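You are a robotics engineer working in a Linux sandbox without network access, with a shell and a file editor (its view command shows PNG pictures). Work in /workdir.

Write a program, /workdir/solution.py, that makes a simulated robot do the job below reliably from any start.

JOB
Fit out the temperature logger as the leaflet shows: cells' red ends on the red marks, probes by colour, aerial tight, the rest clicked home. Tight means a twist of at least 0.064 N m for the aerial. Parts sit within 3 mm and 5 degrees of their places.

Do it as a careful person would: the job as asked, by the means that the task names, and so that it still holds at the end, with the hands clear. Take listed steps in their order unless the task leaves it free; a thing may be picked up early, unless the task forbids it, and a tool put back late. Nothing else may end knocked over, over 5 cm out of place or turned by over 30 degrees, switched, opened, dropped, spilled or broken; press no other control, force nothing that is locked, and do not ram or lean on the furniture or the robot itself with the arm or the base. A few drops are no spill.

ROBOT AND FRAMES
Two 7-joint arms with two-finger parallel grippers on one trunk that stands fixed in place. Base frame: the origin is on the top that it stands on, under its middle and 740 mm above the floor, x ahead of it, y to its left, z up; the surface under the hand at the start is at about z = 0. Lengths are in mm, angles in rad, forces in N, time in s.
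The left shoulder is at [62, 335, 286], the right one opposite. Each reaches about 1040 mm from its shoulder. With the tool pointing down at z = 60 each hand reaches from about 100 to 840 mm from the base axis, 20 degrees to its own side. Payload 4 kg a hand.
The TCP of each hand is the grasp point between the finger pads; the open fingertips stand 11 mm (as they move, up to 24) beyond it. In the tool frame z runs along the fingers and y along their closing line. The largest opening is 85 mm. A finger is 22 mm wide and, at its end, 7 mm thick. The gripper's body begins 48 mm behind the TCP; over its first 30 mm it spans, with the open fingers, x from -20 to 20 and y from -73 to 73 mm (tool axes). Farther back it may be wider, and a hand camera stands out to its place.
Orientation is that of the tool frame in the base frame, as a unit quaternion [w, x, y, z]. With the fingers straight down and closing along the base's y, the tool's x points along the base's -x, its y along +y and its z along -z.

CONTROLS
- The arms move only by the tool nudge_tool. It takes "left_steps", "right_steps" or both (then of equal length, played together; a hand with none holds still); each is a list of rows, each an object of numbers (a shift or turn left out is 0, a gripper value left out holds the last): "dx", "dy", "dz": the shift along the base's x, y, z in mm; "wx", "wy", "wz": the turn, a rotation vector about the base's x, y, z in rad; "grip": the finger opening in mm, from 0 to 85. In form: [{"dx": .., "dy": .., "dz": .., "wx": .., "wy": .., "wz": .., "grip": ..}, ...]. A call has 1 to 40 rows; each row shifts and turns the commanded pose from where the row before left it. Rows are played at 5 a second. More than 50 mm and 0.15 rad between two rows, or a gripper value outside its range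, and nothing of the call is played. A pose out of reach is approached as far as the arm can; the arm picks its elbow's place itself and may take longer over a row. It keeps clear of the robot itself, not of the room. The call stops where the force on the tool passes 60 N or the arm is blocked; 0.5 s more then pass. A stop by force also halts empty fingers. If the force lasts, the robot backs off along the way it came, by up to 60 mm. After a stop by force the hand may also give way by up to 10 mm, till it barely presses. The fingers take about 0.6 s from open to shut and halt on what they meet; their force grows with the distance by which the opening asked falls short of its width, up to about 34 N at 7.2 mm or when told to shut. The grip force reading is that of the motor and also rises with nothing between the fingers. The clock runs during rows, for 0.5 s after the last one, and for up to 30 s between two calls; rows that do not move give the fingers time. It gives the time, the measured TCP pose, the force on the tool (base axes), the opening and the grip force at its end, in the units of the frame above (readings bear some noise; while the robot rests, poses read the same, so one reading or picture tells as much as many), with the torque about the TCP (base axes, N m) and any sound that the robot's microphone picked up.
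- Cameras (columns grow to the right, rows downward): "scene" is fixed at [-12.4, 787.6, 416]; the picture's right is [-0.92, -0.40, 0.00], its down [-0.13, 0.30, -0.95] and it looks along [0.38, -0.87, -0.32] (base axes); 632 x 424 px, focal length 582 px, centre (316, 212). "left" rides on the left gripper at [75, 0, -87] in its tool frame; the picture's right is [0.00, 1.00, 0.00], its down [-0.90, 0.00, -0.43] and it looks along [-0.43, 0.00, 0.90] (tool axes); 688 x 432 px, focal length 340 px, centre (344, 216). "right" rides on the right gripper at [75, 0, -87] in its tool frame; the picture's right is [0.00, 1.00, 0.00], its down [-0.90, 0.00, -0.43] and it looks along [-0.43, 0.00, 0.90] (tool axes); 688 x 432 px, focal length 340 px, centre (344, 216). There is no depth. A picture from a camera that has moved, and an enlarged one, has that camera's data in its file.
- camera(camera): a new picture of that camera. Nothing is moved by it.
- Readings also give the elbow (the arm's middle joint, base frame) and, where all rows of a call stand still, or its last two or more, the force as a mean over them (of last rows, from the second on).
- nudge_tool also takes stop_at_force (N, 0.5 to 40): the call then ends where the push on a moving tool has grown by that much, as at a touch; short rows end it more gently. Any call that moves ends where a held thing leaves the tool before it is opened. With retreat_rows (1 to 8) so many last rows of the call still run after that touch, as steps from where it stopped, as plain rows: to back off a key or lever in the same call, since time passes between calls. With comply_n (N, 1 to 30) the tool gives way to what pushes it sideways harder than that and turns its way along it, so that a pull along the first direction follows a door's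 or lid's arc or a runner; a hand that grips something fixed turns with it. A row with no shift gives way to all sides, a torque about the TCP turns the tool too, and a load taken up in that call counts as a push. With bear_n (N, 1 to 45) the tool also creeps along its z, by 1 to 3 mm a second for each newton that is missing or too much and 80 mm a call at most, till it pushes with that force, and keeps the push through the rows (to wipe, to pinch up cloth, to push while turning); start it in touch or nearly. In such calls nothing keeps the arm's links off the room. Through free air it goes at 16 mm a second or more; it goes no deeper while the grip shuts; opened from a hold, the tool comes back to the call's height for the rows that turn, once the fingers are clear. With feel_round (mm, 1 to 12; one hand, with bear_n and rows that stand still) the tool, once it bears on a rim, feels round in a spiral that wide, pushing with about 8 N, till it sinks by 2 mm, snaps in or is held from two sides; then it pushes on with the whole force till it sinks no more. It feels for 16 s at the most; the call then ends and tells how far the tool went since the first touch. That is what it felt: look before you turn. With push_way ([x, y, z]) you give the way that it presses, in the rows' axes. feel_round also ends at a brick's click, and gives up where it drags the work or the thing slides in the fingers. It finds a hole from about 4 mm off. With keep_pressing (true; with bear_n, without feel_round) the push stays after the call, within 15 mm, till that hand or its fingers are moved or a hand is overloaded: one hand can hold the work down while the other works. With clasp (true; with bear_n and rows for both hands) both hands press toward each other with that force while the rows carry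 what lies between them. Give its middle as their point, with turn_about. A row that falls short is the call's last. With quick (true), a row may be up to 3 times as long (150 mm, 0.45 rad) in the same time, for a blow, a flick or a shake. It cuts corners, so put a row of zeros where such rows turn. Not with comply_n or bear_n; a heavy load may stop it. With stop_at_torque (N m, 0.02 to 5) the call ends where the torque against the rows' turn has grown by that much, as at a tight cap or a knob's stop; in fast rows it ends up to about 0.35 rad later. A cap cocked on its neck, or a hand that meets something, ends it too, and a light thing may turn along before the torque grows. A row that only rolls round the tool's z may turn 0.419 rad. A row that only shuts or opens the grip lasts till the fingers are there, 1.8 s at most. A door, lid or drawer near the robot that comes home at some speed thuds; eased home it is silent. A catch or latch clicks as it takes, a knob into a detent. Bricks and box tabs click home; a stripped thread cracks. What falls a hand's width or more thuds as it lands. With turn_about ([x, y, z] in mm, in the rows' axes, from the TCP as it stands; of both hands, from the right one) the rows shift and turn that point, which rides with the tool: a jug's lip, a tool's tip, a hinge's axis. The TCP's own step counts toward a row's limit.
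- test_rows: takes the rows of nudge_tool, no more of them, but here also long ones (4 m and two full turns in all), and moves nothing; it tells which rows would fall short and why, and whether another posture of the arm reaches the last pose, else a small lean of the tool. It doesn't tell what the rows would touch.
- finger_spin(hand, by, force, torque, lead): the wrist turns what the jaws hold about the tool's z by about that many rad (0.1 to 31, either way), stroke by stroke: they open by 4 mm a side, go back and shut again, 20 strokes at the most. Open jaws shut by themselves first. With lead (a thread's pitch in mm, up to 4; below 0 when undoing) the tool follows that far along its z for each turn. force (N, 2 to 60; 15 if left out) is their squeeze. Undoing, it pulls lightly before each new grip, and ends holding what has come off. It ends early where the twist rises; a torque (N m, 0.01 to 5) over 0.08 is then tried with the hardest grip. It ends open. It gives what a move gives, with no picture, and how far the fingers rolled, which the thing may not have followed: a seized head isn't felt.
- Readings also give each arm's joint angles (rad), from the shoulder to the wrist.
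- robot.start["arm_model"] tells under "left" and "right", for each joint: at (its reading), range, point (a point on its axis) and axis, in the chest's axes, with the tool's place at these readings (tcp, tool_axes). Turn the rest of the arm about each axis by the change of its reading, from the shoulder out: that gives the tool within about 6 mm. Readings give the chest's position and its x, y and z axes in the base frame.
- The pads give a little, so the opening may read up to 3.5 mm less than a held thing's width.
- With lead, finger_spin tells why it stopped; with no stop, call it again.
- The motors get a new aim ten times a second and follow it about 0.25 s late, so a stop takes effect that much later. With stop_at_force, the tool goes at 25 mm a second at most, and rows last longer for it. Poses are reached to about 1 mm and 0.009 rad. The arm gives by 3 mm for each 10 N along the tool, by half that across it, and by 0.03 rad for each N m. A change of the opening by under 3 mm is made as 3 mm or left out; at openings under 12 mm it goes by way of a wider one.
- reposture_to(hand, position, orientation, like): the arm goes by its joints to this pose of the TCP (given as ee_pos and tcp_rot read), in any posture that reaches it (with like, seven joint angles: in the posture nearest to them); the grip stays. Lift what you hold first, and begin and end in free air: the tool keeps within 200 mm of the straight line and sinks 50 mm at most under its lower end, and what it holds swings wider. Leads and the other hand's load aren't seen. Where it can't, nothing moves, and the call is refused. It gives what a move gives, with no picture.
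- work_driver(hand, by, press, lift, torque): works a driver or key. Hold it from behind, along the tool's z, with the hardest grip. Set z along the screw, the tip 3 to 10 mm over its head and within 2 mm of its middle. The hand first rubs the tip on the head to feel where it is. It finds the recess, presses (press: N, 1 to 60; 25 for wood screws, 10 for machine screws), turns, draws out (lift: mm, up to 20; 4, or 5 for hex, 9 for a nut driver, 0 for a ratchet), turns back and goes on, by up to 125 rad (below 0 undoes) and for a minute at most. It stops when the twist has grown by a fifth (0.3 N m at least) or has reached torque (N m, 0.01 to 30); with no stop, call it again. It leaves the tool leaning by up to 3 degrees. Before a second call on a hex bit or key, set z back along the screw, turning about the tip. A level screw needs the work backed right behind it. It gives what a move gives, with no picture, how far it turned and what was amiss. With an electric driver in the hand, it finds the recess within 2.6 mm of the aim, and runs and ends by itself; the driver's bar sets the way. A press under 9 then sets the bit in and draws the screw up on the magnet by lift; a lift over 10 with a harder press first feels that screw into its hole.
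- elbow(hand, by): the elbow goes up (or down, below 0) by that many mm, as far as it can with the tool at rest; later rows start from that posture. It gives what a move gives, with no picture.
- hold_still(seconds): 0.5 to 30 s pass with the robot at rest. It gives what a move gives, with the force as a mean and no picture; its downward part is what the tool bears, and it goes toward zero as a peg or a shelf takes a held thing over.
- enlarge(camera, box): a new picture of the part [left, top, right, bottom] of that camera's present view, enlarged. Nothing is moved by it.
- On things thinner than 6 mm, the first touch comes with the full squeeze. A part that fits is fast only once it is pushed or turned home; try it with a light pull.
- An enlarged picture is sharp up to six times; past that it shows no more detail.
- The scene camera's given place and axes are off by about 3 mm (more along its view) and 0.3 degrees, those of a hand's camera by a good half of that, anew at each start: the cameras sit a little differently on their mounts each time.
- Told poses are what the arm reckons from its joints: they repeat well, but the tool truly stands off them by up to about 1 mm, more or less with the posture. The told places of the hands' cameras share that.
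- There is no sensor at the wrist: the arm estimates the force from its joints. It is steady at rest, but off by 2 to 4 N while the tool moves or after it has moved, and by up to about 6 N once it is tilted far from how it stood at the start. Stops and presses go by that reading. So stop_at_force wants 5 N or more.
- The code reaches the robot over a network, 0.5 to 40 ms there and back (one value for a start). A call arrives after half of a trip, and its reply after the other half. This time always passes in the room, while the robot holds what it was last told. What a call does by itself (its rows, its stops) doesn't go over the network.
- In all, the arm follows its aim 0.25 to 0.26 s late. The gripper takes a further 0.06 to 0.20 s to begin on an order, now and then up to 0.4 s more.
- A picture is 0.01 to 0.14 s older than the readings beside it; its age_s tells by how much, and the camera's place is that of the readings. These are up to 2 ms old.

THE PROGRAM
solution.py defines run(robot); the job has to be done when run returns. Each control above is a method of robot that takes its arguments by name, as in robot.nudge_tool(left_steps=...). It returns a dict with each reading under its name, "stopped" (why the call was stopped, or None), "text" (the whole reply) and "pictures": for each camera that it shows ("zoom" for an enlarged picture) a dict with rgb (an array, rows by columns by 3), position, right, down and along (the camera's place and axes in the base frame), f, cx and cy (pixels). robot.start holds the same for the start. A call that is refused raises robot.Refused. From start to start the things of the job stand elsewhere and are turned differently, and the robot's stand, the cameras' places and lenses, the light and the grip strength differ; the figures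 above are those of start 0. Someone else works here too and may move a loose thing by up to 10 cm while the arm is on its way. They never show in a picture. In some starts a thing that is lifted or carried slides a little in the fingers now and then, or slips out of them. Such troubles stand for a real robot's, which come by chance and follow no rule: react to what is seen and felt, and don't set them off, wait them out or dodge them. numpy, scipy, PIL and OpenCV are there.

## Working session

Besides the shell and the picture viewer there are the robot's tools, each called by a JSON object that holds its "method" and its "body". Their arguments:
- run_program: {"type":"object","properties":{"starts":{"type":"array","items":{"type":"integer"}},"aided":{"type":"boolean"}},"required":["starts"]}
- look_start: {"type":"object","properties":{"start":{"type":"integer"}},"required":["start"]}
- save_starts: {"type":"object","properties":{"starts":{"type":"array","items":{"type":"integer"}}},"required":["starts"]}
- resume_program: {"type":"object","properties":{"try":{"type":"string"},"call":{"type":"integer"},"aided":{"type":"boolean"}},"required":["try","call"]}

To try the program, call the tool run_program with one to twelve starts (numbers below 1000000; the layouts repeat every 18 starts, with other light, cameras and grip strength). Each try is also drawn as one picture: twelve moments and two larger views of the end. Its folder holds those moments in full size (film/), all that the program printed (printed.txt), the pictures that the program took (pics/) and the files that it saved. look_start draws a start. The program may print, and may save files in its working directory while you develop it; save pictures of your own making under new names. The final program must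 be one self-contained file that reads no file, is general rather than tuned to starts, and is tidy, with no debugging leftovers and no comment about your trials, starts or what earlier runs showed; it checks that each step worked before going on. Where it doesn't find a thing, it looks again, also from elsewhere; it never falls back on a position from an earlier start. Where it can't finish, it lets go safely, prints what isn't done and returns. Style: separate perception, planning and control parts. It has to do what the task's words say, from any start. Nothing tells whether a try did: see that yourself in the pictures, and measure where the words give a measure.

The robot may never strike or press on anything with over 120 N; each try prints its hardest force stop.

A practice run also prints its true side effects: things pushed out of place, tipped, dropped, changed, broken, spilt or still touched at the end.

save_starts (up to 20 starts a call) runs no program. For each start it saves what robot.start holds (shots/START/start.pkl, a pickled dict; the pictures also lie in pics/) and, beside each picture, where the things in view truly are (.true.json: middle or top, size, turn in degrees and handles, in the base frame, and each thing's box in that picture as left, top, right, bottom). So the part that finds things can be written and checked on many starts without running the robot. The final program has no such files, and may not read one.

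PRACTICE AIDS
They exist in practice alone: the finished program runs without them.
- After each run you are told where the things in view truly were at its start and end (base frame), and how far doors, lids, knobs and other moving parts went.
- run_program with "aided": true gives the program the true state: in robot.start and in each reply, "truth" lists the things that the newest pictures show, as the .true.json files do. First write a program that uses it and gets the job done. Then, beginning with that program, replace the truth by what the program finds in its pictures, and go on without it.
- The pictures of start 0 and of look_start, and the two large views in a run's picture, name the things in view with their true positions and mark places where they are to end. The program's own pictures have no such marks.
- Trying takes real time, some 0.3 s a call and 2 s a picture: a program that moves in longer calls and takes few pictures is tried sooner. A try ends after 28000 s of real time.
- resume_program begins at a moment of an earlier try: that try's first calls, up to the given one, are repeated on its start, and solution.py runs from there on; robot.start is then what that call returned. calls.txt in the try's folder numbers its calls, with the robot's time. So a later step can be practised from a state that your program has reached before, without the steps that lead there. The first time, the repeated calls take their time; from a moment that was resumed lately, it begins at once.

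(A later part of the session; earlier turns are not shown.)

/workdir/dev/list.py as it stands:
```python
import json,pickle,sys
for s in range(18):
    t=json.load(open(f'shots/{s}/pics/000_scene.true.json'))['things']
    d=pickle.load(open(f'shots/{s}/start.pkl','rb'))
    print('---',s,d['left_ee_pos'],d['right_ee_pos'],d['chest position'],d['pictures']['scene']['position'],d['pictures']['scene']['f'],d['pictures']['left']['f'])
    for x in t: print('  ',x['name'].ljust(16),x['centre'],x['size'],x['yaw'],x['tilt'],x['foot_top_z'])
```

```bash
cd /workdir && cat src/d_planning.py
```

```text
# =====================================================================================
# Planning
# =====================================================================================

class Kinematics:
    """A shoulder-elbow-wrist model of one arm, good enough to judge reach and joint limits."""

    SWIVELS = (0.0, -0.3, 0.3, -0.6, 0.6)

    def __init__(self, model, chest):
        points = np.array(model["point"]) + chest
        axes = np.array(model["axis"])
        tool = np.array(model["tool_axes"]).T
        shoulder, elbow, wrist = points[1], points[3], points[5]
        self.shoulder = np.array([points[0][0], points[0][1], shoulder[2]])
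        self.upper = np.linalg.norm(elbow - shoulder)
        self.fore = np.linalg.norm(wrist - elbow)
        self.hand = np.linalg.norm(np.array(model["tcp"]) + chest - wrist)
        self.limits = np.array(model["range"])
        self.signs = np.ones(7)
        for joint, link in ((0, Z), (2, elbow - shoulder), (4, wrist - elbow), (6, tool[:, 2])):
            self.signs[joint] = np.sign(axes[joint] @ link)
        self.flange = self._chain(np.array(model["at"]) * self.signs).T @ tool

    @staticmethod
    def _chain(angles):
        rotation = np.eye(3)
        for joint, angle in enumerate(angles):
            rotation = rotation @ rot((Y if joint % 2 else Z) * angle)
        return rotation

    def _solve(self, pose, swivel):
        """Joint angles with the elbow swung from its highest place; the wrist bends either way."""
        reach = pose[:3, 3] - self.hand * pose[:3, 2] - self.shoulder
        span = np.linalg.norm(reach)
        cosine = (span ** 2 - self.upper ** 2 - self.fore ** 2) / (2 * self.upper * self.fore)
        bend = math.acos(float(np.clip(cosine, -1, 1)))
        lift = math.atan2(self.fore * math.sin(bend), self.upper + self.fore * math.cos(bend))
        pitch = angle_between(Z, reach) - lift
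        upper = rot(unit(reach) * swivel) @ self._chain([math.atan2(reach[1], reach[0]), pitch])
        side = 1 if upper[0, 2] * reach[0] + upper[1, 2] * reach[1] >= 0 else -1
        first = zyz_angles(upper, side)
        wrist = (upper @ rot(Y * bend)).T @ pose[:3, :3] @ self.flange.T
        return [np.array([*first, bend, *zyz_angles(wrist, way)]) * self.signs for way in (1, -1)]

    def posture(self, pose):
        """The best joint angles for a tool pose, and their ease: room to the limits, 0 if none."""
        best, best_ease = None, -np.inf
        for swivel in self.SWIVELS:
            for angles in self._solve(pose, swivel):
                room = np.minimum(angles - self.limits[:, 0], self.limits[:, 1] - angles)
                room[3] = 4 * min(room[3], angles[3] - 0.5)
                room[4] -= 0.9
                ease = min(room[1:].min(), 0.6)
                ease = ease * (1 - abs(swivel)) if ease > 0 else ease
                ease -= 0.01 * abs(angles[4])
                if ease > best_ease:
                    best, best_ease = angles, ease
            if best_ease > 0.4:
                break
        return best, best_ease

    def twist(self, angles):
        """How far the wrist is wound up."""
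        signed = np.asarray(angles) * self.signs
        return signed[4] + signed[6]

    def twist_after(self, angles, path):
        twist = self.twist(angles)
        for pose in path:
            twist += wrap(self.twist(self._solve(pose, 0.0)[0]) - twist)
        return twist


def zyz_angles(rotation, way):
    middle = way * math.acos(float(np.clip(rotation[2, 2], -1, 1)))
    first = math.atan2(way * rotation[1, 2], way * rotation[0, 2]) if abs(middle) > 1e-3 else 0.0
    return first, middle, yaw_of(rot(-Y * middle) @ rot(-Z * first) @ rotation)




class Relief:
    """The height of everything on the table, by the square millimetre, grown by a few margins."""

    CORNER, SIZE, MARGINS = np.array([-120, -720]), np.array([960, 1480]), (1, 3, 6, 12)

    def __init__(self, things):
        heights = np.zeros(self.SIZE, np.float32)
        for thing in things:
            for solid in thing.kind.solids:
                window, top = self._top_view(solid, thing.pose.tobytes())
                heights[window] = np.maximum(heights[window], top)
        self.grown = {m: cv2.dilate(heights, disc(m)) for m in self.MARGINS}

    @classmethod
    @functools.lru_cache(maxsize=80)
    def _top_view(cls, solid, pose_bytes):
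        pose = np.frombuffer(pose_bytes).reshape(4, 4)
        corners = carry(pose, solid.corners)
        low, high = cls._cells(corners).min(0), cls._cells(corners).max(0) + 1
        window = np.s_[low[0]:high[0], low[1]:high[1]]
        x, y = np.mgrid[window] + cls.CORNER[:, None, None]
        origins = carry(inverse(pose), np.stack([x, y, np.full_like(x, 1000)], -1).reshape(-1, 3))
        drop = solid.cast(origins, -pose[2:3, :3])
        return window, np.maximum(1000 - drop, 0).reshape(x.shape).astype(np.float32)

    @classmethod
    def _cells(cls, points):
        return np.clip((points[..., :2] - cls.CORNER + 0.5).astype(int), 0, cls.SIZE - 1)

    def height(self, points, margin):
        cells = self._cells(points)
        return self.grown[margin][cells[..., 0], cells[..., 1]]

    def room(self, points, margin):
        """How far the points could sink before one comes within the margin of something."""
        return float((points[:, 2] - self.height(points, margin)).min())

    def hides(self, target, eye):
        return self.room(np.linspace(target, eye, 80)[3:], 3) < 0


class Planner:
    """Finds tool poses and ways for one arm."""

    FAR_SIDE = 410

    def __init__(self, side, model, chest):
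        self.sign = 1 if side == "left" else -1
        self.kinematics = Kinematics(model, chest)

    def station(self, x, y):
        """A pose high over the arm's own half, with the camera facing the middle."""
        return frame(tool_rotation(-self.sign * math.pi / 2), (x, self.sign * y, 380))

    def cost(self, relief, tool, gaps):
        """Zero for a tool pose with room all round and within easy reach; infinite for a bad one."""
        tips = carry(tool, np.concatenate([fingers(round(gap)).cloud for gap in gaps]))
        if relief.room(tips, 1) < 0.6:
            return math.inf
        body = carry(tool, HAND_BODY.cloud)
        if relief.room(body, 6) < 5 or (self.sign * body[:, 1]).min() < -self.FAR_SIDE:
            return math.inf
        ease = self.kinematics.posture(tool)[1]
        if ease < 0.08:
            return math.inf
        return (1.0 * (relief.room(tips, 3) < 0.6) + 0.25 * (relief.room(tips, 6) < 0.6)
                + 0.4 * (relief.room(body, 12) < 10) + 6 * max(0, 0.35 - ease))

    def windings(self, angles, start, end):
        """The whole extra turns that bring the wrist to the end pose within its limits."""
        goal = self.kinematics.twist(self.kinematics.posture(end)[0])
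        twist = self.kinematics.twist_after(angles, tool_line(start, end, 0, 60, 0.4))
        return round((twist - goal) / math.tau)

    def way(self, relief, angles, start, end, cloud):
        """Tool poses from start to end that keep the cloud over everything, or None."""
        line = tool_line(start, end, self.windings(angles, start, end), 30, 0.13)
        shares = np.linspace(0, 1, len(line) + 1)
        best, best_cost = None, math.inf
        for bow in (0, 70, 140):
            path = [shifted(pose, X * bow * math.sin(math.pi * share))
                    for pose, share in zip([start] + line, shares)]
            floor = max(pose[2, 3] + 15 - relief.room(carry(pose, cloud), 12) for pose in path)
            path = [shifted(pose, Z * max(0, floor - pose[2, 3])) for pose in path]
            ease = min(self.kinematics.posture(pose)[1] for pose in path[::2])
            cost = floor + 0.3 * bow + 600 * max(0, 0.15 - ease)
            if ease > 0 and cost < best_cost:
                best, best_cost = path + [end], cost
            if ease > 0.15 and floor < 250:
                break
        return best

    def lookouts(self, relief, start, target, radius, tried=()):
        """Two tool poses whose camera sees the target from either side, and their cost."""
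        options = []
        for heading in np.arange(12) * math.tau / 12:
            rotation = tool_rotation(heading)
            for rise in (0, 50, 110, 180):
                height = min(150 + 1.5 * radius, 290) + rise
                eyes = [target + height * (rot(Z * heading) @ (-back, aside, 1))
                        for back, aside in ((0.15, -0.4), (0.3, 0.4))]
                poses = [frame(rotation, eye - rotation @ CAMERA_PLACE) for eye in eyes]
                cost = sum(self.cost(relief, pose, (85,)) for pose in poses)
                if math.isfinite(cost):
                    cost += rise / 80 + 0.2 * turn_between(start, poses[0])
                    cost += sum(2 * relief.hides(target, eye) for eye in eyes)
                    cost += sum(3 * max(0, 1.6 - turn_between(old, poses[0])) for old in tried)
                    options.append((cost, sorted(poses, key=lambda pose: distance(start, pose))))
                    break
        return min(options, key=lambda option: option[0], default=(math.inf, None))
```

```bash
cd /workdir && cat dev/common.py dev/data.py dev/t5.py dev/t6.py dev/e7.py
```

```text
import sys,time; sys.path.insert(0,'dev')
from data import *
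for f in ('src/a_geometry.py','src/b_models.py','src/c_perception.py','src/d_planning.py','dev/am.py'): exec(compile(open(f).read(),f,'exec'))
np.set_printoptions(precision=2,suppress=True,linewidth=170)
def views_of(data):
    cams={'left':Camera(),'right':Camera()}; V=[]
    for p in data:
        v=View(p,cams[p['hand']],p['tool'],p['gap']); v.tag=p['tag']; v.hand=p['hand']; V.append(v)
    for h,c in cams.items(): c.balance([v for v in V if v.hand==h and v.tag=='survey'])
    return V,cams
def draw(view,things,others=(),gamma=0.7,k=1):
    im=(255*(view.rgb/255.)**gamma).astype(np.uint8); im=cv2.resize(im,None,fx=k,fy=k)
    for t in things:
        if t.pose is None: continue
        o=Outline(t.kind,t.pose,view,[x for x in others if x is not t and x.pose is not None]); off,q=o.match(1.5)
        for uv,a,b in zip(view.project(o.points),off,q):
            c=(0,255,0) if b>0.25 and abs(a)<0.6 else (255,255,0) if b>0.1 and abs(a)<1 else (255,0,255)
            cv2.circle(im,tuple((((uv+0.5)*k-0.5)*16).round().astype(int)),16,c,-1,cv2.LINE_AA,4)
    return im
import pickle,glob,re
def runs(pat='runs/011_start*'):
    return {int(re.search(r'start(\d+)',d).group(1)):d for d in sorted(glob.glob(pat))}
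def get(d): return pickle.load(open(d+'/data.pkl','rb'))
import numpy as np,cv2
def montage(ims,out,cols,sc):
    ims=[cv2.resize(i,(int(688*sc),int(432*sc)),interpolation=cv2.INTER_AREA) for i in ims]
    while len(ims)%cols: ims.append(ims[0]*0)
    cv2.imwrite(out,np.vstack([np.hstack(ims[i:i+cols]) for i in range(0,len(ims),cols)])[...,::-1])
exec(open('dev/common.py').read())
LOW,HIGH=np.array([40,-600,5.]),np.array([660,660,65.])
for s,d in runs().items():
    if len(sys.argv)>1 and str(s) not in sys.argv[1:]: continue
    data,T=get(d); V,cams=views_of(data); S=[v for v in V if v.tag=='survey']
    known=[Thing('stand',STAND,np.eye(4))]
    print('---',s)
    L=[Thing('logger leaflet',LEAFLET),Thing('logger case',CASE),Thing('probe board',PROBE_BOARD),Thing('battery board',BATTERY_BOARD)]+job_parts()
    L=[x for x in L if x.kind not in(DISPLAY,AERIAL)]+[x for x in L if x.kind in(DISPLAY,AERIAL)]
    for th in L:
        t=time.time()
        hints=[flat(x,y,0,a) for x in range(420,720,12) for y in range(-300,400,50) for a in np.radians(np.arange(-120,-59,4))] if th.kind is LEAFLET else []
        f=locate(th.kind,S,known,LOW,HIGH,hints)
        if not f: print(th.name,'NONE'); continue
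        f.sort(key=lambda x:-x[0]*max(x[1],0)**.5); th.pose=f[0][2]; known.append(th)
        c=[v for k,v in T.items() if th.name.split()[-1].replace('case','logger case') in k and (th.name in k or not(th.name.endswith(('probe','board'))))]
        e=min((th.middle-v['centre'] for v in c),key=np.linalg.norm)
        print(th.name.ljust(15),'%.1fs'%(time.time()-t),e.round(1),'yaw',round(math.degrees(yaw_of(th.pose))),c[0]['yaw'],' '.join('%.2f/%d/%d'%(a,b,mismatch(th.kind,p,th.pose)) for a,b,p in f[:4]))
    montage([draw(v,known[1:],known) for v in S],f'view/s{s}.png',2,1)
exec(open('dev/common.py').read())
LOW,HIGH=np.array([40,-600,5.]),np.array([660,660,65.])
for s,d in runs().items():
    if len(sys.argv)>1 and str(s) not in sys.argv[1:]: continue
    data,T=get(d); V,cams=views_of(data); S=[v for v in V if v.tag=='survey']
    t=T['logger case']; P=flat(*t['centre'][:2],CASE_HEIGHT,math.radians(t['yaw'])); ims=[]
    for h in ('left','right'):
        C=[v for v in V if v.tag=='case' and v.hand==h]; t0=time.time()
        Q=refine(CASE,P,C,[],LEVEL,(5,3,2,1,1),cams[h]); e=cams[h].error
        per=[]
        for v in C+[v for v in S if v.hand==h]:
            q=refine(CASE,Q,[v],[],leeway((3,3,.01),(1e-4,1e-4,.02)),(3,1.5,1)); per.append((q-Q)[:2,3])
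        print(s,h,'%.1fs'%(time.time()-t0),(Q-P)[:3,3],'%.2f'%math.degrees(yaw_of(Q@inverse(P))),'cam',e[:3,3],rotvec(e)*1000,'sup %.2f'%support(CASE,Q,C,[])[0],'\n    ',*np.round(per,1))
        ims+=[draw(v,[Thing('c',CASE,Q)]) for v in C[:2]]
    montage(ims,f'view/c{s}.png',2,1)

import pickle
np.set_printoptions(precision=2,suppress=True,linewidth=150)
class A:
    last=None
    def __init__(s,robot,side):
        s.r=robot; s.side=side; A.last=robot.start
        s.plan=Planner(side,robot.start['arm_model'][side],np.array(robot.start['chest position']))
    def get(s,k): return A.last[s.side+'_'+k]
    @property
    def pose(s):
        q=s.get('tcp_rot'); return frame(Rotation.from_quat([*q[1:],q[0]]).as_matrix(),s.get('ee_pos'))
    def follow(s,path,still=0):
        rows=[]; a=s.pose
        for b in path:
            d=b[:3,3]-a[:3,3]; w=rotvec(b[:3,:3]@a[:3,:3].T); a=b
            n=max(1,math.ceil(np.linalg.norm(d)/45),math.ceil(np.linalg.norm(w)/0.14))
            rows+=[dict(zip(('dx','dy','dz','wx','wy','wz'),map(float,np.r_[d,w]/n)))]*n
        rows+=[{}]*still
        while rows:
            o=s.r.nudge_tool(**{s.side+'_steps':rows[:40]}); A.last=o; rows=rows[40:]
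            if o['stopped']: print('STOP',o['stopped']); break
        if distance(s.pose,path[-1])>3: print('SHORT',s.side,s.pose[:3,3],path[-1][:3,3],s.get('joint angles'))
    def go(s,relief,T):
        w=s.plan.way(relief,s.get('joint angles'),s.pose,T,np.concatenate([fingers(85).cloud,HAND_BODY.cloud]))
        if w is None: print('NO WAY',s.side,T[:3,3]); return False
        s.follow(w,2); return True
def run(robot):
    L=A(robot,'left'); R=A(robot,'right'); data=[]; truth={}
    def pic(a,tag,target=None,width=0):
        if target is None: o=robot.camera(camera=a.side); p=o['pictures'][a.side]
        else:
            P=carry(inverse(a.pose),target)-[75,0,-87]
            z=P@[-0.43,0,0.903]; u=344+340*P[1]/z; v=216+340*(P@[-0.903,0,-0.43])/z
            w=min(343,max(340*width/z/2,57)); hh=w*432/688
            u=np.clip(u,w,688-w); v=np.clip(v,hh,432-hh)
            o=robot.enlarge(camera=a.side,box=[int(u-w),int(v-hh),int(u+w),int(v+hh)]); p=o['pictures']['zoom']
        p.update(hand=a.side,tool=a.pose,gap=a.get('finger_gap'),tag=tag); data.append(p)
        n=0
        for t in o.get('truth',[]):
            k=t['name']
            if k=='lithium cell':
                k+='2' if 'lithium cell' in truth and np.linalg.norm(np.subtract(truth[k]['centre'],t['centre']))>20 else ''
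            truth[k]=t
    blind=Relief([Thing('stand',STAND,np.eye(4)),Thing('all',Shape([block(PLAIN,(500,1200,270),(550,0,135))]),np.eye(4))])
    R.go(blind,R.plan.station(320,520))
    for a in (L,R):
        for y in (40,280,520):
            a.go(blind,a.plan.station(320,y)); pic(a,'survey')
    things=[Thing('stand',STAND,np.eye(4))]
    for k,t in truth.items():
        P=flat(*t['centre'][:2],0,math.radians(t['yaw']))
        if 'leaflet' in k: things.append(Thing(k,LEAFLET,P))
        elif k=='probe board': things.append(Thing(k,PROBE_BOARD,P))
        else:
            sz=t['size']; h=t['foot_top_z'][1]
            if 'stick' in k and t['tilt']>45: sz=(19,45)
            things.append(Thing(k,Shape([block(PLAIN,(sz[0],sz[1],h),(0,0,h/2))]),P))
    c=np.array([*truth['logger case']['centre'][:2],36.])
    for a,names in ((L,['lithium cell','lithium cell2','battery cover']),(R,['display module','memory stick','aerial','purple probe','green probe'])):
        relief=Relief(things); used=[]
        for i in range(2):
            cost,poses=a.plan.lookouts(relief,a.pose,c+Z*25,60,used)
            if poses is None: print('no lookout case'); break
            used.append(poses[0])
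            for P in poses:
                if a.go(relief,P): pic(a,'case',c,420)
        for n in names:
            if n not in truth: print('missing',n); continue
            t=truth[n]; rad=np.linalg.norm(t['size'])/2
            cost,poses=a.plan.lookouts(Relief([x for x in things if x.name!=n]),a.pose,np.array(t['centre']),rad)
            print(n,round(cost,2))
            if poses is None: continue
            for P in poses:
                if a.go(relief,P): pic(a,n,np.array(t['centre']),3.2*rad+70)
        a.go(relief,a.plan.station(320,520))
    pickle.dump((data,truth),open('data.pkl','wb'))
    print('done',A.last['time_s'])
```

```bash
cd /workdir && cat dev/e5.py dev/arm0.py; ls runs runs/009_start0 | head -80; python3 dev/list.py | head -60
```

```text
CASE=flat(352,6,0,math.radians(-100.07)); CASE=CASE@flat(-0.3,0.8,36.2)
def push(a,n=30,step=0.7,F=25):
    o=a.nudge([dict(dz=-1.5)]*20,stop_at_force=6); a.state('touch',o)
    z0=a.pose[2,3]
    for i in range(n):
        o=a.nudge([dict(dz=-step*2),{},{}]); a.state('push%d'%i)
        if a.get('contact_force')[2]>F: break
    o=a.nudge([dict(dz=a.get('contact_force')[2]/3.2-0.5),{}]); a.state('relax')
def run(robot):
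    L=Arm0(robot,'left'); R=Arm0(robot,'right')
    Rv=frame(rot(-Z*np.pi/2)@rot(Y*(0.4445+np.pi/2))@TOOL_DOWN,(330,-230,220))
    R.go(Rv,300)
    cy=yaw_of(CASE)
    def show(name,lean=None,head=0.,z=250,w=170):
        L.go(frame(tool_rotation(head,lean if lean is not None else (0,0,0)),(330,-20,z)),200); R.snap(name,carry(L.pose,[0,0,20]),w)
    for i,(p,yaw,bx) in enumerate((((343,308,23),-3,28.5),((263,113,13),163,-28.5))):
        yaw=math.radians(yaw); fl=0 if i==0 else 0
        T=frame(tool_rotation(yaw+np.pi),np.array(p)+Z*(23.7-7))
        L.go(shifted(T,Z*50),150,grip=40); L.line(shifted(T,Z*5)); L.settle(T); L.grip(0)
        L.line(shifted(T,Z*60))
        if i==0: show('cell_s')
        P=frame(tool_rotation(cy+np.pi),carry(CASE,[bx,-51,13+16.7]))
        L.go(shifted(P,Z*45),150); L.snap('cell_h%d'%i,carry(L.pose,[0,0,17]),90); L.snap('cell_w%d'%i,carry(L.pose,[0,0,17]),400)
        L.line(shifted(P,Z*25)); L.settle(shifted(P,Z*25)); print('goal',P[:3,3]); push(L); L.grip(36); L.line(shifted(P,Z*80)); print(tr(L.snap('cell_d%d'%i,carry(CASE,[0,-51,13]),160),'lithium cell'),carry(CASE,[bx,-51,13]))
    T=frame(tool_rotation(math.radians(-118+180)),(440,303,28+16+22.2-22))
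    L.go(shifted(T,Z*50),150,grip=60); L.line(shifted(T,Z*5)); L.settle(T); L.grip(0); L.line(shifted(T,Z*60))
    show('cover_s',w=220); show('cover_u',(-1.0,0,0),0.,z=290,w=220)
    P=frame(tool_rotation(cy+np.pi),carry(CASE,[0,-51,32+0.2]))
    L.go(shifted(P,Z*50),160); L.snap('cover_h',carry(L.pose,[0,0,0]),400)
    L.line(shifted(P,Z*28)); L.settle(shifted(P,Z*28)); print('goal',P[:3,3]); push(L); L.grip(56); L.line(shifted(P,Z*80)); print(tr(L.snap('cover_d',carry(CASE,[0,-51,13]),220),'battery cover'),carry(CASE,[0,-51,16]))
    L.go(frame(tool_rotation(0.5),(380,400,300)),200)
    R.go(frame(tool_rotation(-0.5),(380,-330,300)),300)
    L.go(frame(rot(Z*np.pi/2)@rot(Y*(0.4445+np.pi/2))@TOOL_DOWN,(330,130,220)),300)
    def show(name,lean=(0,0,0),head=0.,z=250,w=130,off=20):
        R.go(frame(tool_rotation(head,lean),(330,-100,z)),200); L.snap(name,carry(R.pose,[0,0,off]),w)
    def tool(z,y,tip,gap):
        z=unit(z); y=unit(y); return frame(np.stack([np.cross(y,z),y,z],1),np.array(tip)-z*tip_reach(gap))
    # display
    D=frame(rot(Z*math.radians(24))@rot(-X*math.radians(29)),(260,-161,12))@flat(0,0,-2)
    G=tool(-Z,X,(0,0,1.5),54); P=CASE@flat(-55,-5,0)@G; T=D@G
    if min(R.ease(T),R.ease(P))<0.1: G=tool(-Z,-X,(0,0,1.5),54); P=CASE@flat(-55,-5,0)@G; T=D@G
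    print('ease',R.ease(T),R.ease(P))
    R.go(T@flat(0,0,-50),170,grip=68); R.line(T@flat(0,0,-5)); R.settle(T); R.grip(0); R.line(shifted(T,Z*60))
    show('disp_a',head=-np.pi/2,w=90); show('disp_b',(0.7,0,0),head=-np.pi/2,w=90); 
    R.go(shifted(P,Z*40),170); R.snap('disp_h',carry(R.pose,[0,0,12]),110); R.line(shifted(P,Z*16)); R.settle(shifted(P,Z*16)); print('goal',P[:3,3]); push(R); R.grip(64); R.line(shifted(P,Z*80))
    print(tr(R.snap('disp_d',carry(CASE,[-55,-5,10]),120),'display module'),carry(CASE,[-55,-5,2]))
    # stick: frame at the body's foot, z toward the rear, y up when lying
    def lying(c,a): 
        z=np.array([math.cos(a),math.sin(a),0]); return frame(np.stack([np.cross(Z,z),Z,z],1),np.array(c)-z*10.5)
    S=lying((369,-217,16),math.radians(60))
    G=tool(-Y,X,(0,-4.5,17),19)
    S2=lying((380,-520,6),math.radians(100))
    if min(R.ease(S@G),R.ease(S2@G))<0.2: G=tool(-Y,-X,(0,-4.5,17),19)
    T=S@G; R.go(shifted(T,Z*90),190,grip=30); R.line(shifted(T,Z*5)); R.settle(T); R.grip(0); R.line(shifted(T,Z*90))
    show('stick_a',w=70)
    T=S2@G; R.go(shifted(T,Z*20),190); o=R.nudge([dict(dz=-1.5)]*20,stop_at_force=6); R.state('put',o); print(T[:3,3]); R.grip(30); R.line(shifted(T,Z*60))
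    print(tr(R.snap('stick_l',S2[:3,3],120),'memory stick'))
    a=math.radians(35); G=tool([0,-math.sin(a),-math.cos(a)],X,(0,4.2,12.7),19)
    if G[1,0]<0: G=G@flat(0,0,0,np.pi)
    T=S2@G; P=CASE@flat(30,-5,0)@G; print('ease',R.ease(T),R.ease(P))
    R.go(shifted(T,Z*50),150); R.line(shifted(T,Z*5)); R.settle(T); R.grip(0); R.line(shifted(T,Z*60))
    R.go(shifted(P,Z*40),210); R.snap('stick_h',carry(R.pose,[0,0,22]),100); R.snap('stick_w',carry(R.pose,[0,0,22]),400); R.line(shifted(P,Z*18)); R.settle(shifted(P,Z*18)); print('goal',P[:3,3]); push(R); R.grip(30); R.line(P@flat(0,0,-60))
    print(tr(R.snap('stick_d',carry(CASE,[30,-5,10]),120),'memory stick'),carry(CASE,[30,-5,10.5]))
    # aerial
    T=frame(tool_rotation(-np.pi/2),(351,-304,50.5))
    R.go(shifted(T,Z*80),200,grip=30); R.line(shifted(T,Z*5)); R.settle(T); R.grip(0); R.line(shifted(T,Z*110))
    show('aer_a',w=150,off=0); show('aer_b',(0.8,0,0),w=70,off=35)
    P=frame(tool_rotation(-np.pi/2),carry(CASE,[84,40,3+40.5]))
    R.go(shifted(P,Z*30),200); R.snap('aer_h',carry(R.pose,[0,0,5]),160); R.line(shifted(P,Z*15)); R.settle(shifted(P,Z*15)); print('goal',P[:3,3])
    o=R.nudge([dict(dz=-1.)]*20,stop_at_force=6); R.state('touch',o)
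    for i in range(3):
        o=R.call('finger_spin',hand='right',by=31,force=15,torque=0.08,lead=1.0); R.state('spin',o); print(o['text'].split('time_s')[0],o['stopped'],o['text'][-300:])
        if o['stopped']: break
    R.grip(30); R.line(shifted(P,Z*100))
    print(tr(R.snap('aer_d',carry(CASE,[84,40,40]),160),'aerial'),carry(CASE,[84,40,45.5]))
    # probe
    T=frame(tool_rotation(math.radians(-96)),(407,-278,56))
    R.go(shifted(T,Z*80),200,grip=26); R.line(shifted(T,Z*5)); R.settle(T); R.grip(0); R.line(shifted(T,Z*110)); R.state('lift')
    show('probe_a',w=150,off=0); show('probe_b',w=60,off=30)
    P=frame(tool_rotation(cy),carry(CASE,[30,40,30]))
    R.go(shifted(P,Z*40),200); R.snap('probe_h',carry(R.pose,[0,0,5]),160); R.line(shifted(P,Z*20)); R.settle(shifted(P,Z*20)); print('goal',P[:3,3]); push(R); R.grip(24); R.line(shifted(P,Z*100))
    print(tr(R.snap('probe_d',carry(CASE,[30,40,20]),160),'purple probe'),carry(CASE,[30,40,29]))
import pickle
np.set_printoptions(precision=2,suppress=True,linewidth=150)
def tip_reach(gap): return math.sqrt(57.1**2-(gap/2-5.6)**2)-32.9
class Arm0:
    last=None
    def __init__(s,robot,side):
        s.r=robot; s.side=side; Arm0.last=robot.start
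        s.kin=Kinematics(AM[side],np.array([0,0,285.8]))
    def get(s,k): return Arm0.last[s.side+'_'+k]
    @property
    def pose(s):
        q=s.get('tcp_rot'); return frame(Rotation.from_quat([*q[1:],q[0]]).as_matrix(),s.get('ee_pos'))
    def call(s,name,**k):
        o=getattr(s.r,name)(**k)
        if 'left_ee_pos' in o: Arm0.last=o
        ex={k:v for k,v in o.items() if not k.startswith(('left_','right_','chest','truth','pictures','text','time_s','stopped','taken')) and 'allow' not in k}
        if ex: print('   EXTRA',ex)
        return o
    def nudge(s,rows,**k): return s.call('nudge_tool',**{s.side+'_steps':rows},**k)
    def rows(s,path):
        rows=[]; a=s.pose
        for b in path:
            d=b[:3,3]-a[:3,3]; w=rotvec(b[:3,:3]@a[:3,:3].T); a=b
            rows.append(dict(zip(('dx','dy','dz','wx','wy','wz'),map(float,[*d,*w]))))
        return rows
    def line(s,T,step=40,grip=None,turns=0,**k):
        rows=s.rows(tool_line(s.pose,T,turns,step,0.13))
        if grip is not None: rows[0]['grip']=grip
        while rows:
            o=s.nudge(rows[:40],**k); rows=rows[40:]
            if o['stopped']: break
        if distance(s.pose,T)>2 and not k: print('  SHORT',s.side,s.pose[:3,3],T[:3,3],turn_between(s.pose,T),o['stopped'],s.get('joint angles'))
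        return o
    def go(s,T,h=230,grip=None):
        a=s.pose; up=shifted(a,Z*max(0,h-a[2,3])); over=shifted(T,Z*max(0,h-T[2,3]))
        if distance(a,up)>1: s.line(up)
        q,e=s.kin.posture(over); q0=s.get('joint angles')
        n=min((0,1,-1),key=lambda n:abs(s.kin.twist_after(q0,tool_line(s.pose,over,n,60,0.4))-s.kin.twist(q)))
        s.line(over,turns=n,grip=grip); s.line(T)
    def settle(s,T):
        for i in range(4):
            if distance(s.pose,T)<0.45 and turn_between(s.pose,T)<0.008: break
            s.line(T)
    def grip(s,g):
        s.nudge([dict(grip=g)]); s.nudge([{}]); print('  grip',g,s.get('finger_gap'),s.get('gripper_force'))
    def ease(s,T): return s.kin.posture(T)[1]
    def state(s,tag,o=None): print(' ',tag,np.array(s.get('ee_pos')),'F',s.get('contact_force'),'T',s.get('wrist_torque'),'t',Arm0.last['time_s'],(o['stopped'] or '')[:40] if o else '')
    def snap(s,name,target,width):
        P=carry(inverse(s.pose),target)-[75,0,-87]
        z=P@[-0.43,0,0.903]; u=344+340*P[1]/z; v=216+340*(P@[-0.903,0,-0.43])/z
        w=min(343,max(340*width/z/2,57)); hh=w*432/688
        u=np.clip(u,w,688-w); v=np.clip(v,hh,432-hh)
        s.call('hold_still',seconds=0.5)
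        o=s.r.enlarge(camera=s.side,box=[int(u-w),int(v-hh),int(u+w),int(v+hh)]); zz=o['pictures']['zoom']
        zz['L']=(Arm0.last['left_ee_pos'],Arm0.last['left_tcp_rot'],Arm0.last['left_finger_gap']); zz['R']=(Arm0.last['right_ee_pos'],Arm0.last['right_tcp_rot'],Arm0.last['right_finger_gap']); zz['hand']=s.side; zz['truth']=o.get('truth')
        pickle.dump(zz,open(name+'.pkl','wb')); cv2.imwrite(name+'.png',zz['rgb'][...,::-1])
        return o
def tr(o,name):
    return [(t['centre'],t['yaw'],t['tilt']) for t in o.get('truth',[]) if t['name']==name]
runs:
002_start0
003_start0
005_start0
006_start0
007_start0
008_start0
009_start0
010_start19
010_start20
010_start21
010_start22
011_start18
011_start19
011_start20
011_start21
011_start22
011_start23
011_start24
011_start25
011_start26

runs/009_start0:
aer_a.pkl
aer_a.png
aer_b.pkl
aer_b.png
aer_d.pkl
aer_d.png
aer_h.pkl
aer_h.png
calls.txt
cell_d0.pkl
cell_d0.png
cell_d1.pkl
cell_d1.png
cell_h0.pkl
cell_h0.png
cell_h1.pkl
cell_h1.png
cell_s.pkl
cell_s.png
cell_w0.pkl
cell_w0.png
cell_w1.pkl
cell_w1.png
cover_d.pkl
cover_d.png
cover_h.pkl
cover_h.png
cover_s.pkl
cover_s.png
cover_u.pkl
cover_u.png
disp_a.pkl
disp_a.png
disp_b.pkl
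disp_b.png
disp_d.pkl
disp_d.png
disp_h.pkl
disp_h.png
film
film.png
pics
printed.txt
probe_a.pkl
probe_a.png
probe_b.pkl
probe_b.png
probe_d.pkl
probe_d.png
probe_h.pkl
probe_h.png
solution.py
stick_a.pkl
stick_a.png
stick_d.pkl
stick_d.png
stick_h.pkl
--- 0 [455.1, 66.5, 260.1] [415.4, -350.2, 271.6] [-0.1, -0.0, 285.8] [-12.4 787.6 416. ] 582.5 340.4
   logger case      [352.0, 6.0, 29.0] [214.0, 154.0, 57.0] -100.0 0 [0.0, 57.0]
   lithium cell     [343.0, 308.0, 23.0] [50.0, 26.0, 26.0] -3.0 0 [10.0, 36.0]
   lithium cell     [263.0, 113.0, 13.0] [50.0, 26.0, 26.0] 163.0 12 [-2.0, 29.0]
   battery cover    [440.0, 303.0, 28.0] [128.0, 42.0, 32.0] -118.0 4 [10.0, 45.0]
   display module   [260.0, -161.0, 12.0] [54.0, 34.0, 24.0] 24.0 29 [-7.0, 30.0]
   memory stick     [369.0, -217.0, 16.0] [19.0, 12.0, 45.0] 150.0 90 [10.0, 22.0]
   aerial           [351.0, -304.0, 53.0] [18.0, 18.0, 85.0] -96.0 0 [10.0, 95.0]
   red probe        [411.0, -240.0, 55.0] [16.0, 16.0, 86.0] -96.0 0 [12.0, 98.0]
   yellow probe     [404.0, -316.0, 55.0] [16.0, 16.0, 86.0] -96.0 0 [12.0, 98.0]
   green probe      [415.0, -203.0, 55.0] [16.0, 16.0, 86.0] -96.0 0 [12.0, 98.0]
   purple probe     [407.0, -278.0, 55.0] [16.0, 16.0, 86.0] -96.0 0 [12.0, 98.0]
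   logger leaflet   [587.0, -47.0, 133.0] [420.0, 193.0, 265.0] -94.0 0 [0.0, 265.0]
   probe board      [352.0, -254.0, 13.0] [170.0, 170.0, 26.0] -96.0 0 [0.0, 26.0]
   battery board    [376.0, 272.0, 7.0] [160.0, 170.0, 14.0] -93.0 0 [0.0, 14.0]
--- 1 [434.9, 148.7, 314.8] [468.3, -276.6, 282.0] [-0.1, -0.0, 286.0] [ -68.8  -44.  1084.7] 548.4 340.4
   logger case      [172.0, 111.0, 29.0] [214.0, 154.0, 57.0] 69.0 0 [0.0, 57.0]
   lithium cell     [233.0, 525.0, 13.0] [50.0, 26.0, 26.0] -180.0 56 [-5.0, 31.0]
   lithium cell     [316.0, 365.0, 23.0] [50.0, 26.0, 26.0] 4.0 80 [8.0, 38.0]
   battery cover    [337.0, 423.0, 27.0] [128.0, 42.0, 32.0] 143.0 4 [7.0, 47.0]
   display module   [235.0, -100.0, 22.0] [54.0, 34.0, 24.0] -54.0 29 [3.0, 40.0]
   memory stick     [333.0, -251.0, 6.0] [19.0, 12.0, 45.0] -113.0 90 [0.0, 12.0]
   aerial           [233.0, -191.0, 53.0] [18.0, 18.0, 85.0] -90.0 0 [10.0, 95.0]
   red probe        [287.0, -122.0, 55.0] [16.0, 16.0, 86.0] -90.0 0 [12.0, 98.0]
   yellow probe     [287.0, -198.0, 55.0] [16.0, 16.0, 86.0] -90.0 0 [12.0, 98.0]
   green probe      [287.0, -84.0, 55.0] [16.0, 16.0, 86.0] -90.0 0 [12.0, 98.0]
   purple probe     [287.0, -160.0, 55.0] [16.0, 16.0, 86.0] -90.0 0 [12.0, 98.0]
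   logger leaflet   [510.0, 15.0, 133.0] [420.0, 193.0, 265.0] -92.0 0 [0.0, 265.0]
   probe board      [229.0, -141.0, 13.0] [170.0, 170.0, 26.0] -90.0 0 [0.0, 26.0]
   battery board    [278.0, 354.0, 7.0] [160.0, 170.0, 14.0] -81.0 0 [0.0, 14.0]
--- 2 [436.3, 145.6, 324.1] [463.6, -283.4, 291.2] [-0.0, -0.0, 285.9] [-336.2 -941.3  683.5] 582.5 340.4
   logger case      [213.0, 102.0, 29.0] [214.0, 154.0, 57.0] -156.0 0 [0.0, 57.0]
   lithium cell     [237.0, 416.0, 23.0] [50.0, 26.0, 26.0] 136.0 0 [10.0, 36.0]
   lithium cell     [196.0, 283.0, 23.0] [50.0, 26.0, 26.0] -85.0 0 [10.0, 36.0]
   battery cover    [329.0, 416.0, 26.0] [128.0, 42.0, 32.0] 75.0 10 [0.0, 52.0]
   memory stick     [350.0, -185.0, 6.0] [19.0, 12.0, 45.0] -24.0 90 [0.0, 12.0]
   aerial           [241.0, -197.0, 53.0] [18.0, 18.0, 85.0] -98.0 0 [10.0, 95.0]
   red probe        [304.0, -136.0, 55.0] [16.0, 16.0, 86.0] -98.0 0 [12.0, 98.0]
   yellow probe     [293.0, -211.0, 55.0] [16.0, 16.0, 86.0] -98.0 0 [12.0, 98.0]
   green probe      [309.0, -98.0, 55.0] [16.0, 16.0, 86.0] -98.0 0 [12.0, 98.0]
   purple probe     [298.0, -173.0, 55.0] [16.0, 16.0, 86.0] -98.0 0 [12.0, 98.0]
   logger leaflet   [494.0, 194.0, 133.0] [420.0, 193.0, 265.0] -94.0 0 [0.0, 265.0]
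   probe board      [244.0, -147.0, 13.0] [170.0, 170.0, 26.0] -98.0 0 [0.0, 26.0]
   battery board    [262.0, 342.0, 7.0] [160.0, 170.0, 14.0] -79.0 0 [0.0, 14.0]
--- 3 [540.9, 54.1, 290.9] [420.6, -343.9, 337.0] [-0.1, -0.0, 286.0] [ -55.5 1028.3  624.5] 582.5 340.4
   logger case      [278.0, 12.0, 29.0] [214.0, 154.0, 57.0] 100.0 0 [0.0, 57.0]
   lithium cell     [341.0, 291.0, 23.0] [50.0, 26.0, 26.0] -12.0 0 [10.0, 36.0]
   lithium cell     [317.0, 195.0, 23.0] [50.0, 26.0, 26.0] 0.0 11 [8.0, 38.0]
   battery cover    [413.0, 241.0, 26.0] [128.0, 42.0, 32.0] -102.0 0 [10.0, 42.0]
   display module   [278.0, -184.0, 17.0] [54.0, 34.0, 24.0] 16.0 90 [0.0, 34.0]
   memory stick     [438.0, -170.0, 13.0] [19.0, 12.0, 45.0] 80.0 105 [0.0, 25.0]
   aerial           [373.0, -311.0, 53.0] [18.0, 18.0, 85.0] -78.0 0 [10.0, 95.0]
   red probe        [411.0, -232.0, 55.0] [16.0, 16.0, 86.0] -78.0 0 [12.0, 98.0]
   yellow probe     [427.0, -306.0, 55.0] [16.0, 16.0, 86.0] -78.0 0 [12.0, 98.0]
   green probe      [403.0, -195.0, 55.0] [16.0, 16.0, 86.0] -78.0 0 [12.0, 98.0]
   purple probe     [419.0, -269.0, 55.0] [16.0, 16.0, 86.0] -78.0 0 [12.0, 98.0]
   logger leaflet   [606.0, -29.0, 133.0] [420.0, 193.0, 265.0] -97.0 0 [0.0, 265.0]
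   probe board      [359.0, -263.0, 13.0] [170.0, 170.0, 26.0] -78.0 0 [0.0, 26.0]
   battery board    [368.0, 250.0, 7.0] [160.0, 170.0, 14.0] -102.0 0 [0.0, 14.0]
--- 4 [459.6, 16.2, 361.5] [428.7, -422.5, 347.1] [-0.1, 0.2, 285.8] [ 151.1 -840.2  550.3] 582.5 340.4Traceback (most recent call last):
  File "/workdir/dev/list.py", line 6, in <module>
    for x in t: print('  ',x['name'].ljust(16),x['centre'],x['size'],x['yaw'],x['tilt'],x['foot_top_z'])
                ~~~~~^^^^^^^^^^^^^^^^^^^^^^^^^^^^^^^^^^^^^^^^^^^^^^^^^^^^^^^^^^^^^^^^^^^^^^^^^^^^^^^^^^^
BrokenPipeError: [Errno 32] Broken pipe
```

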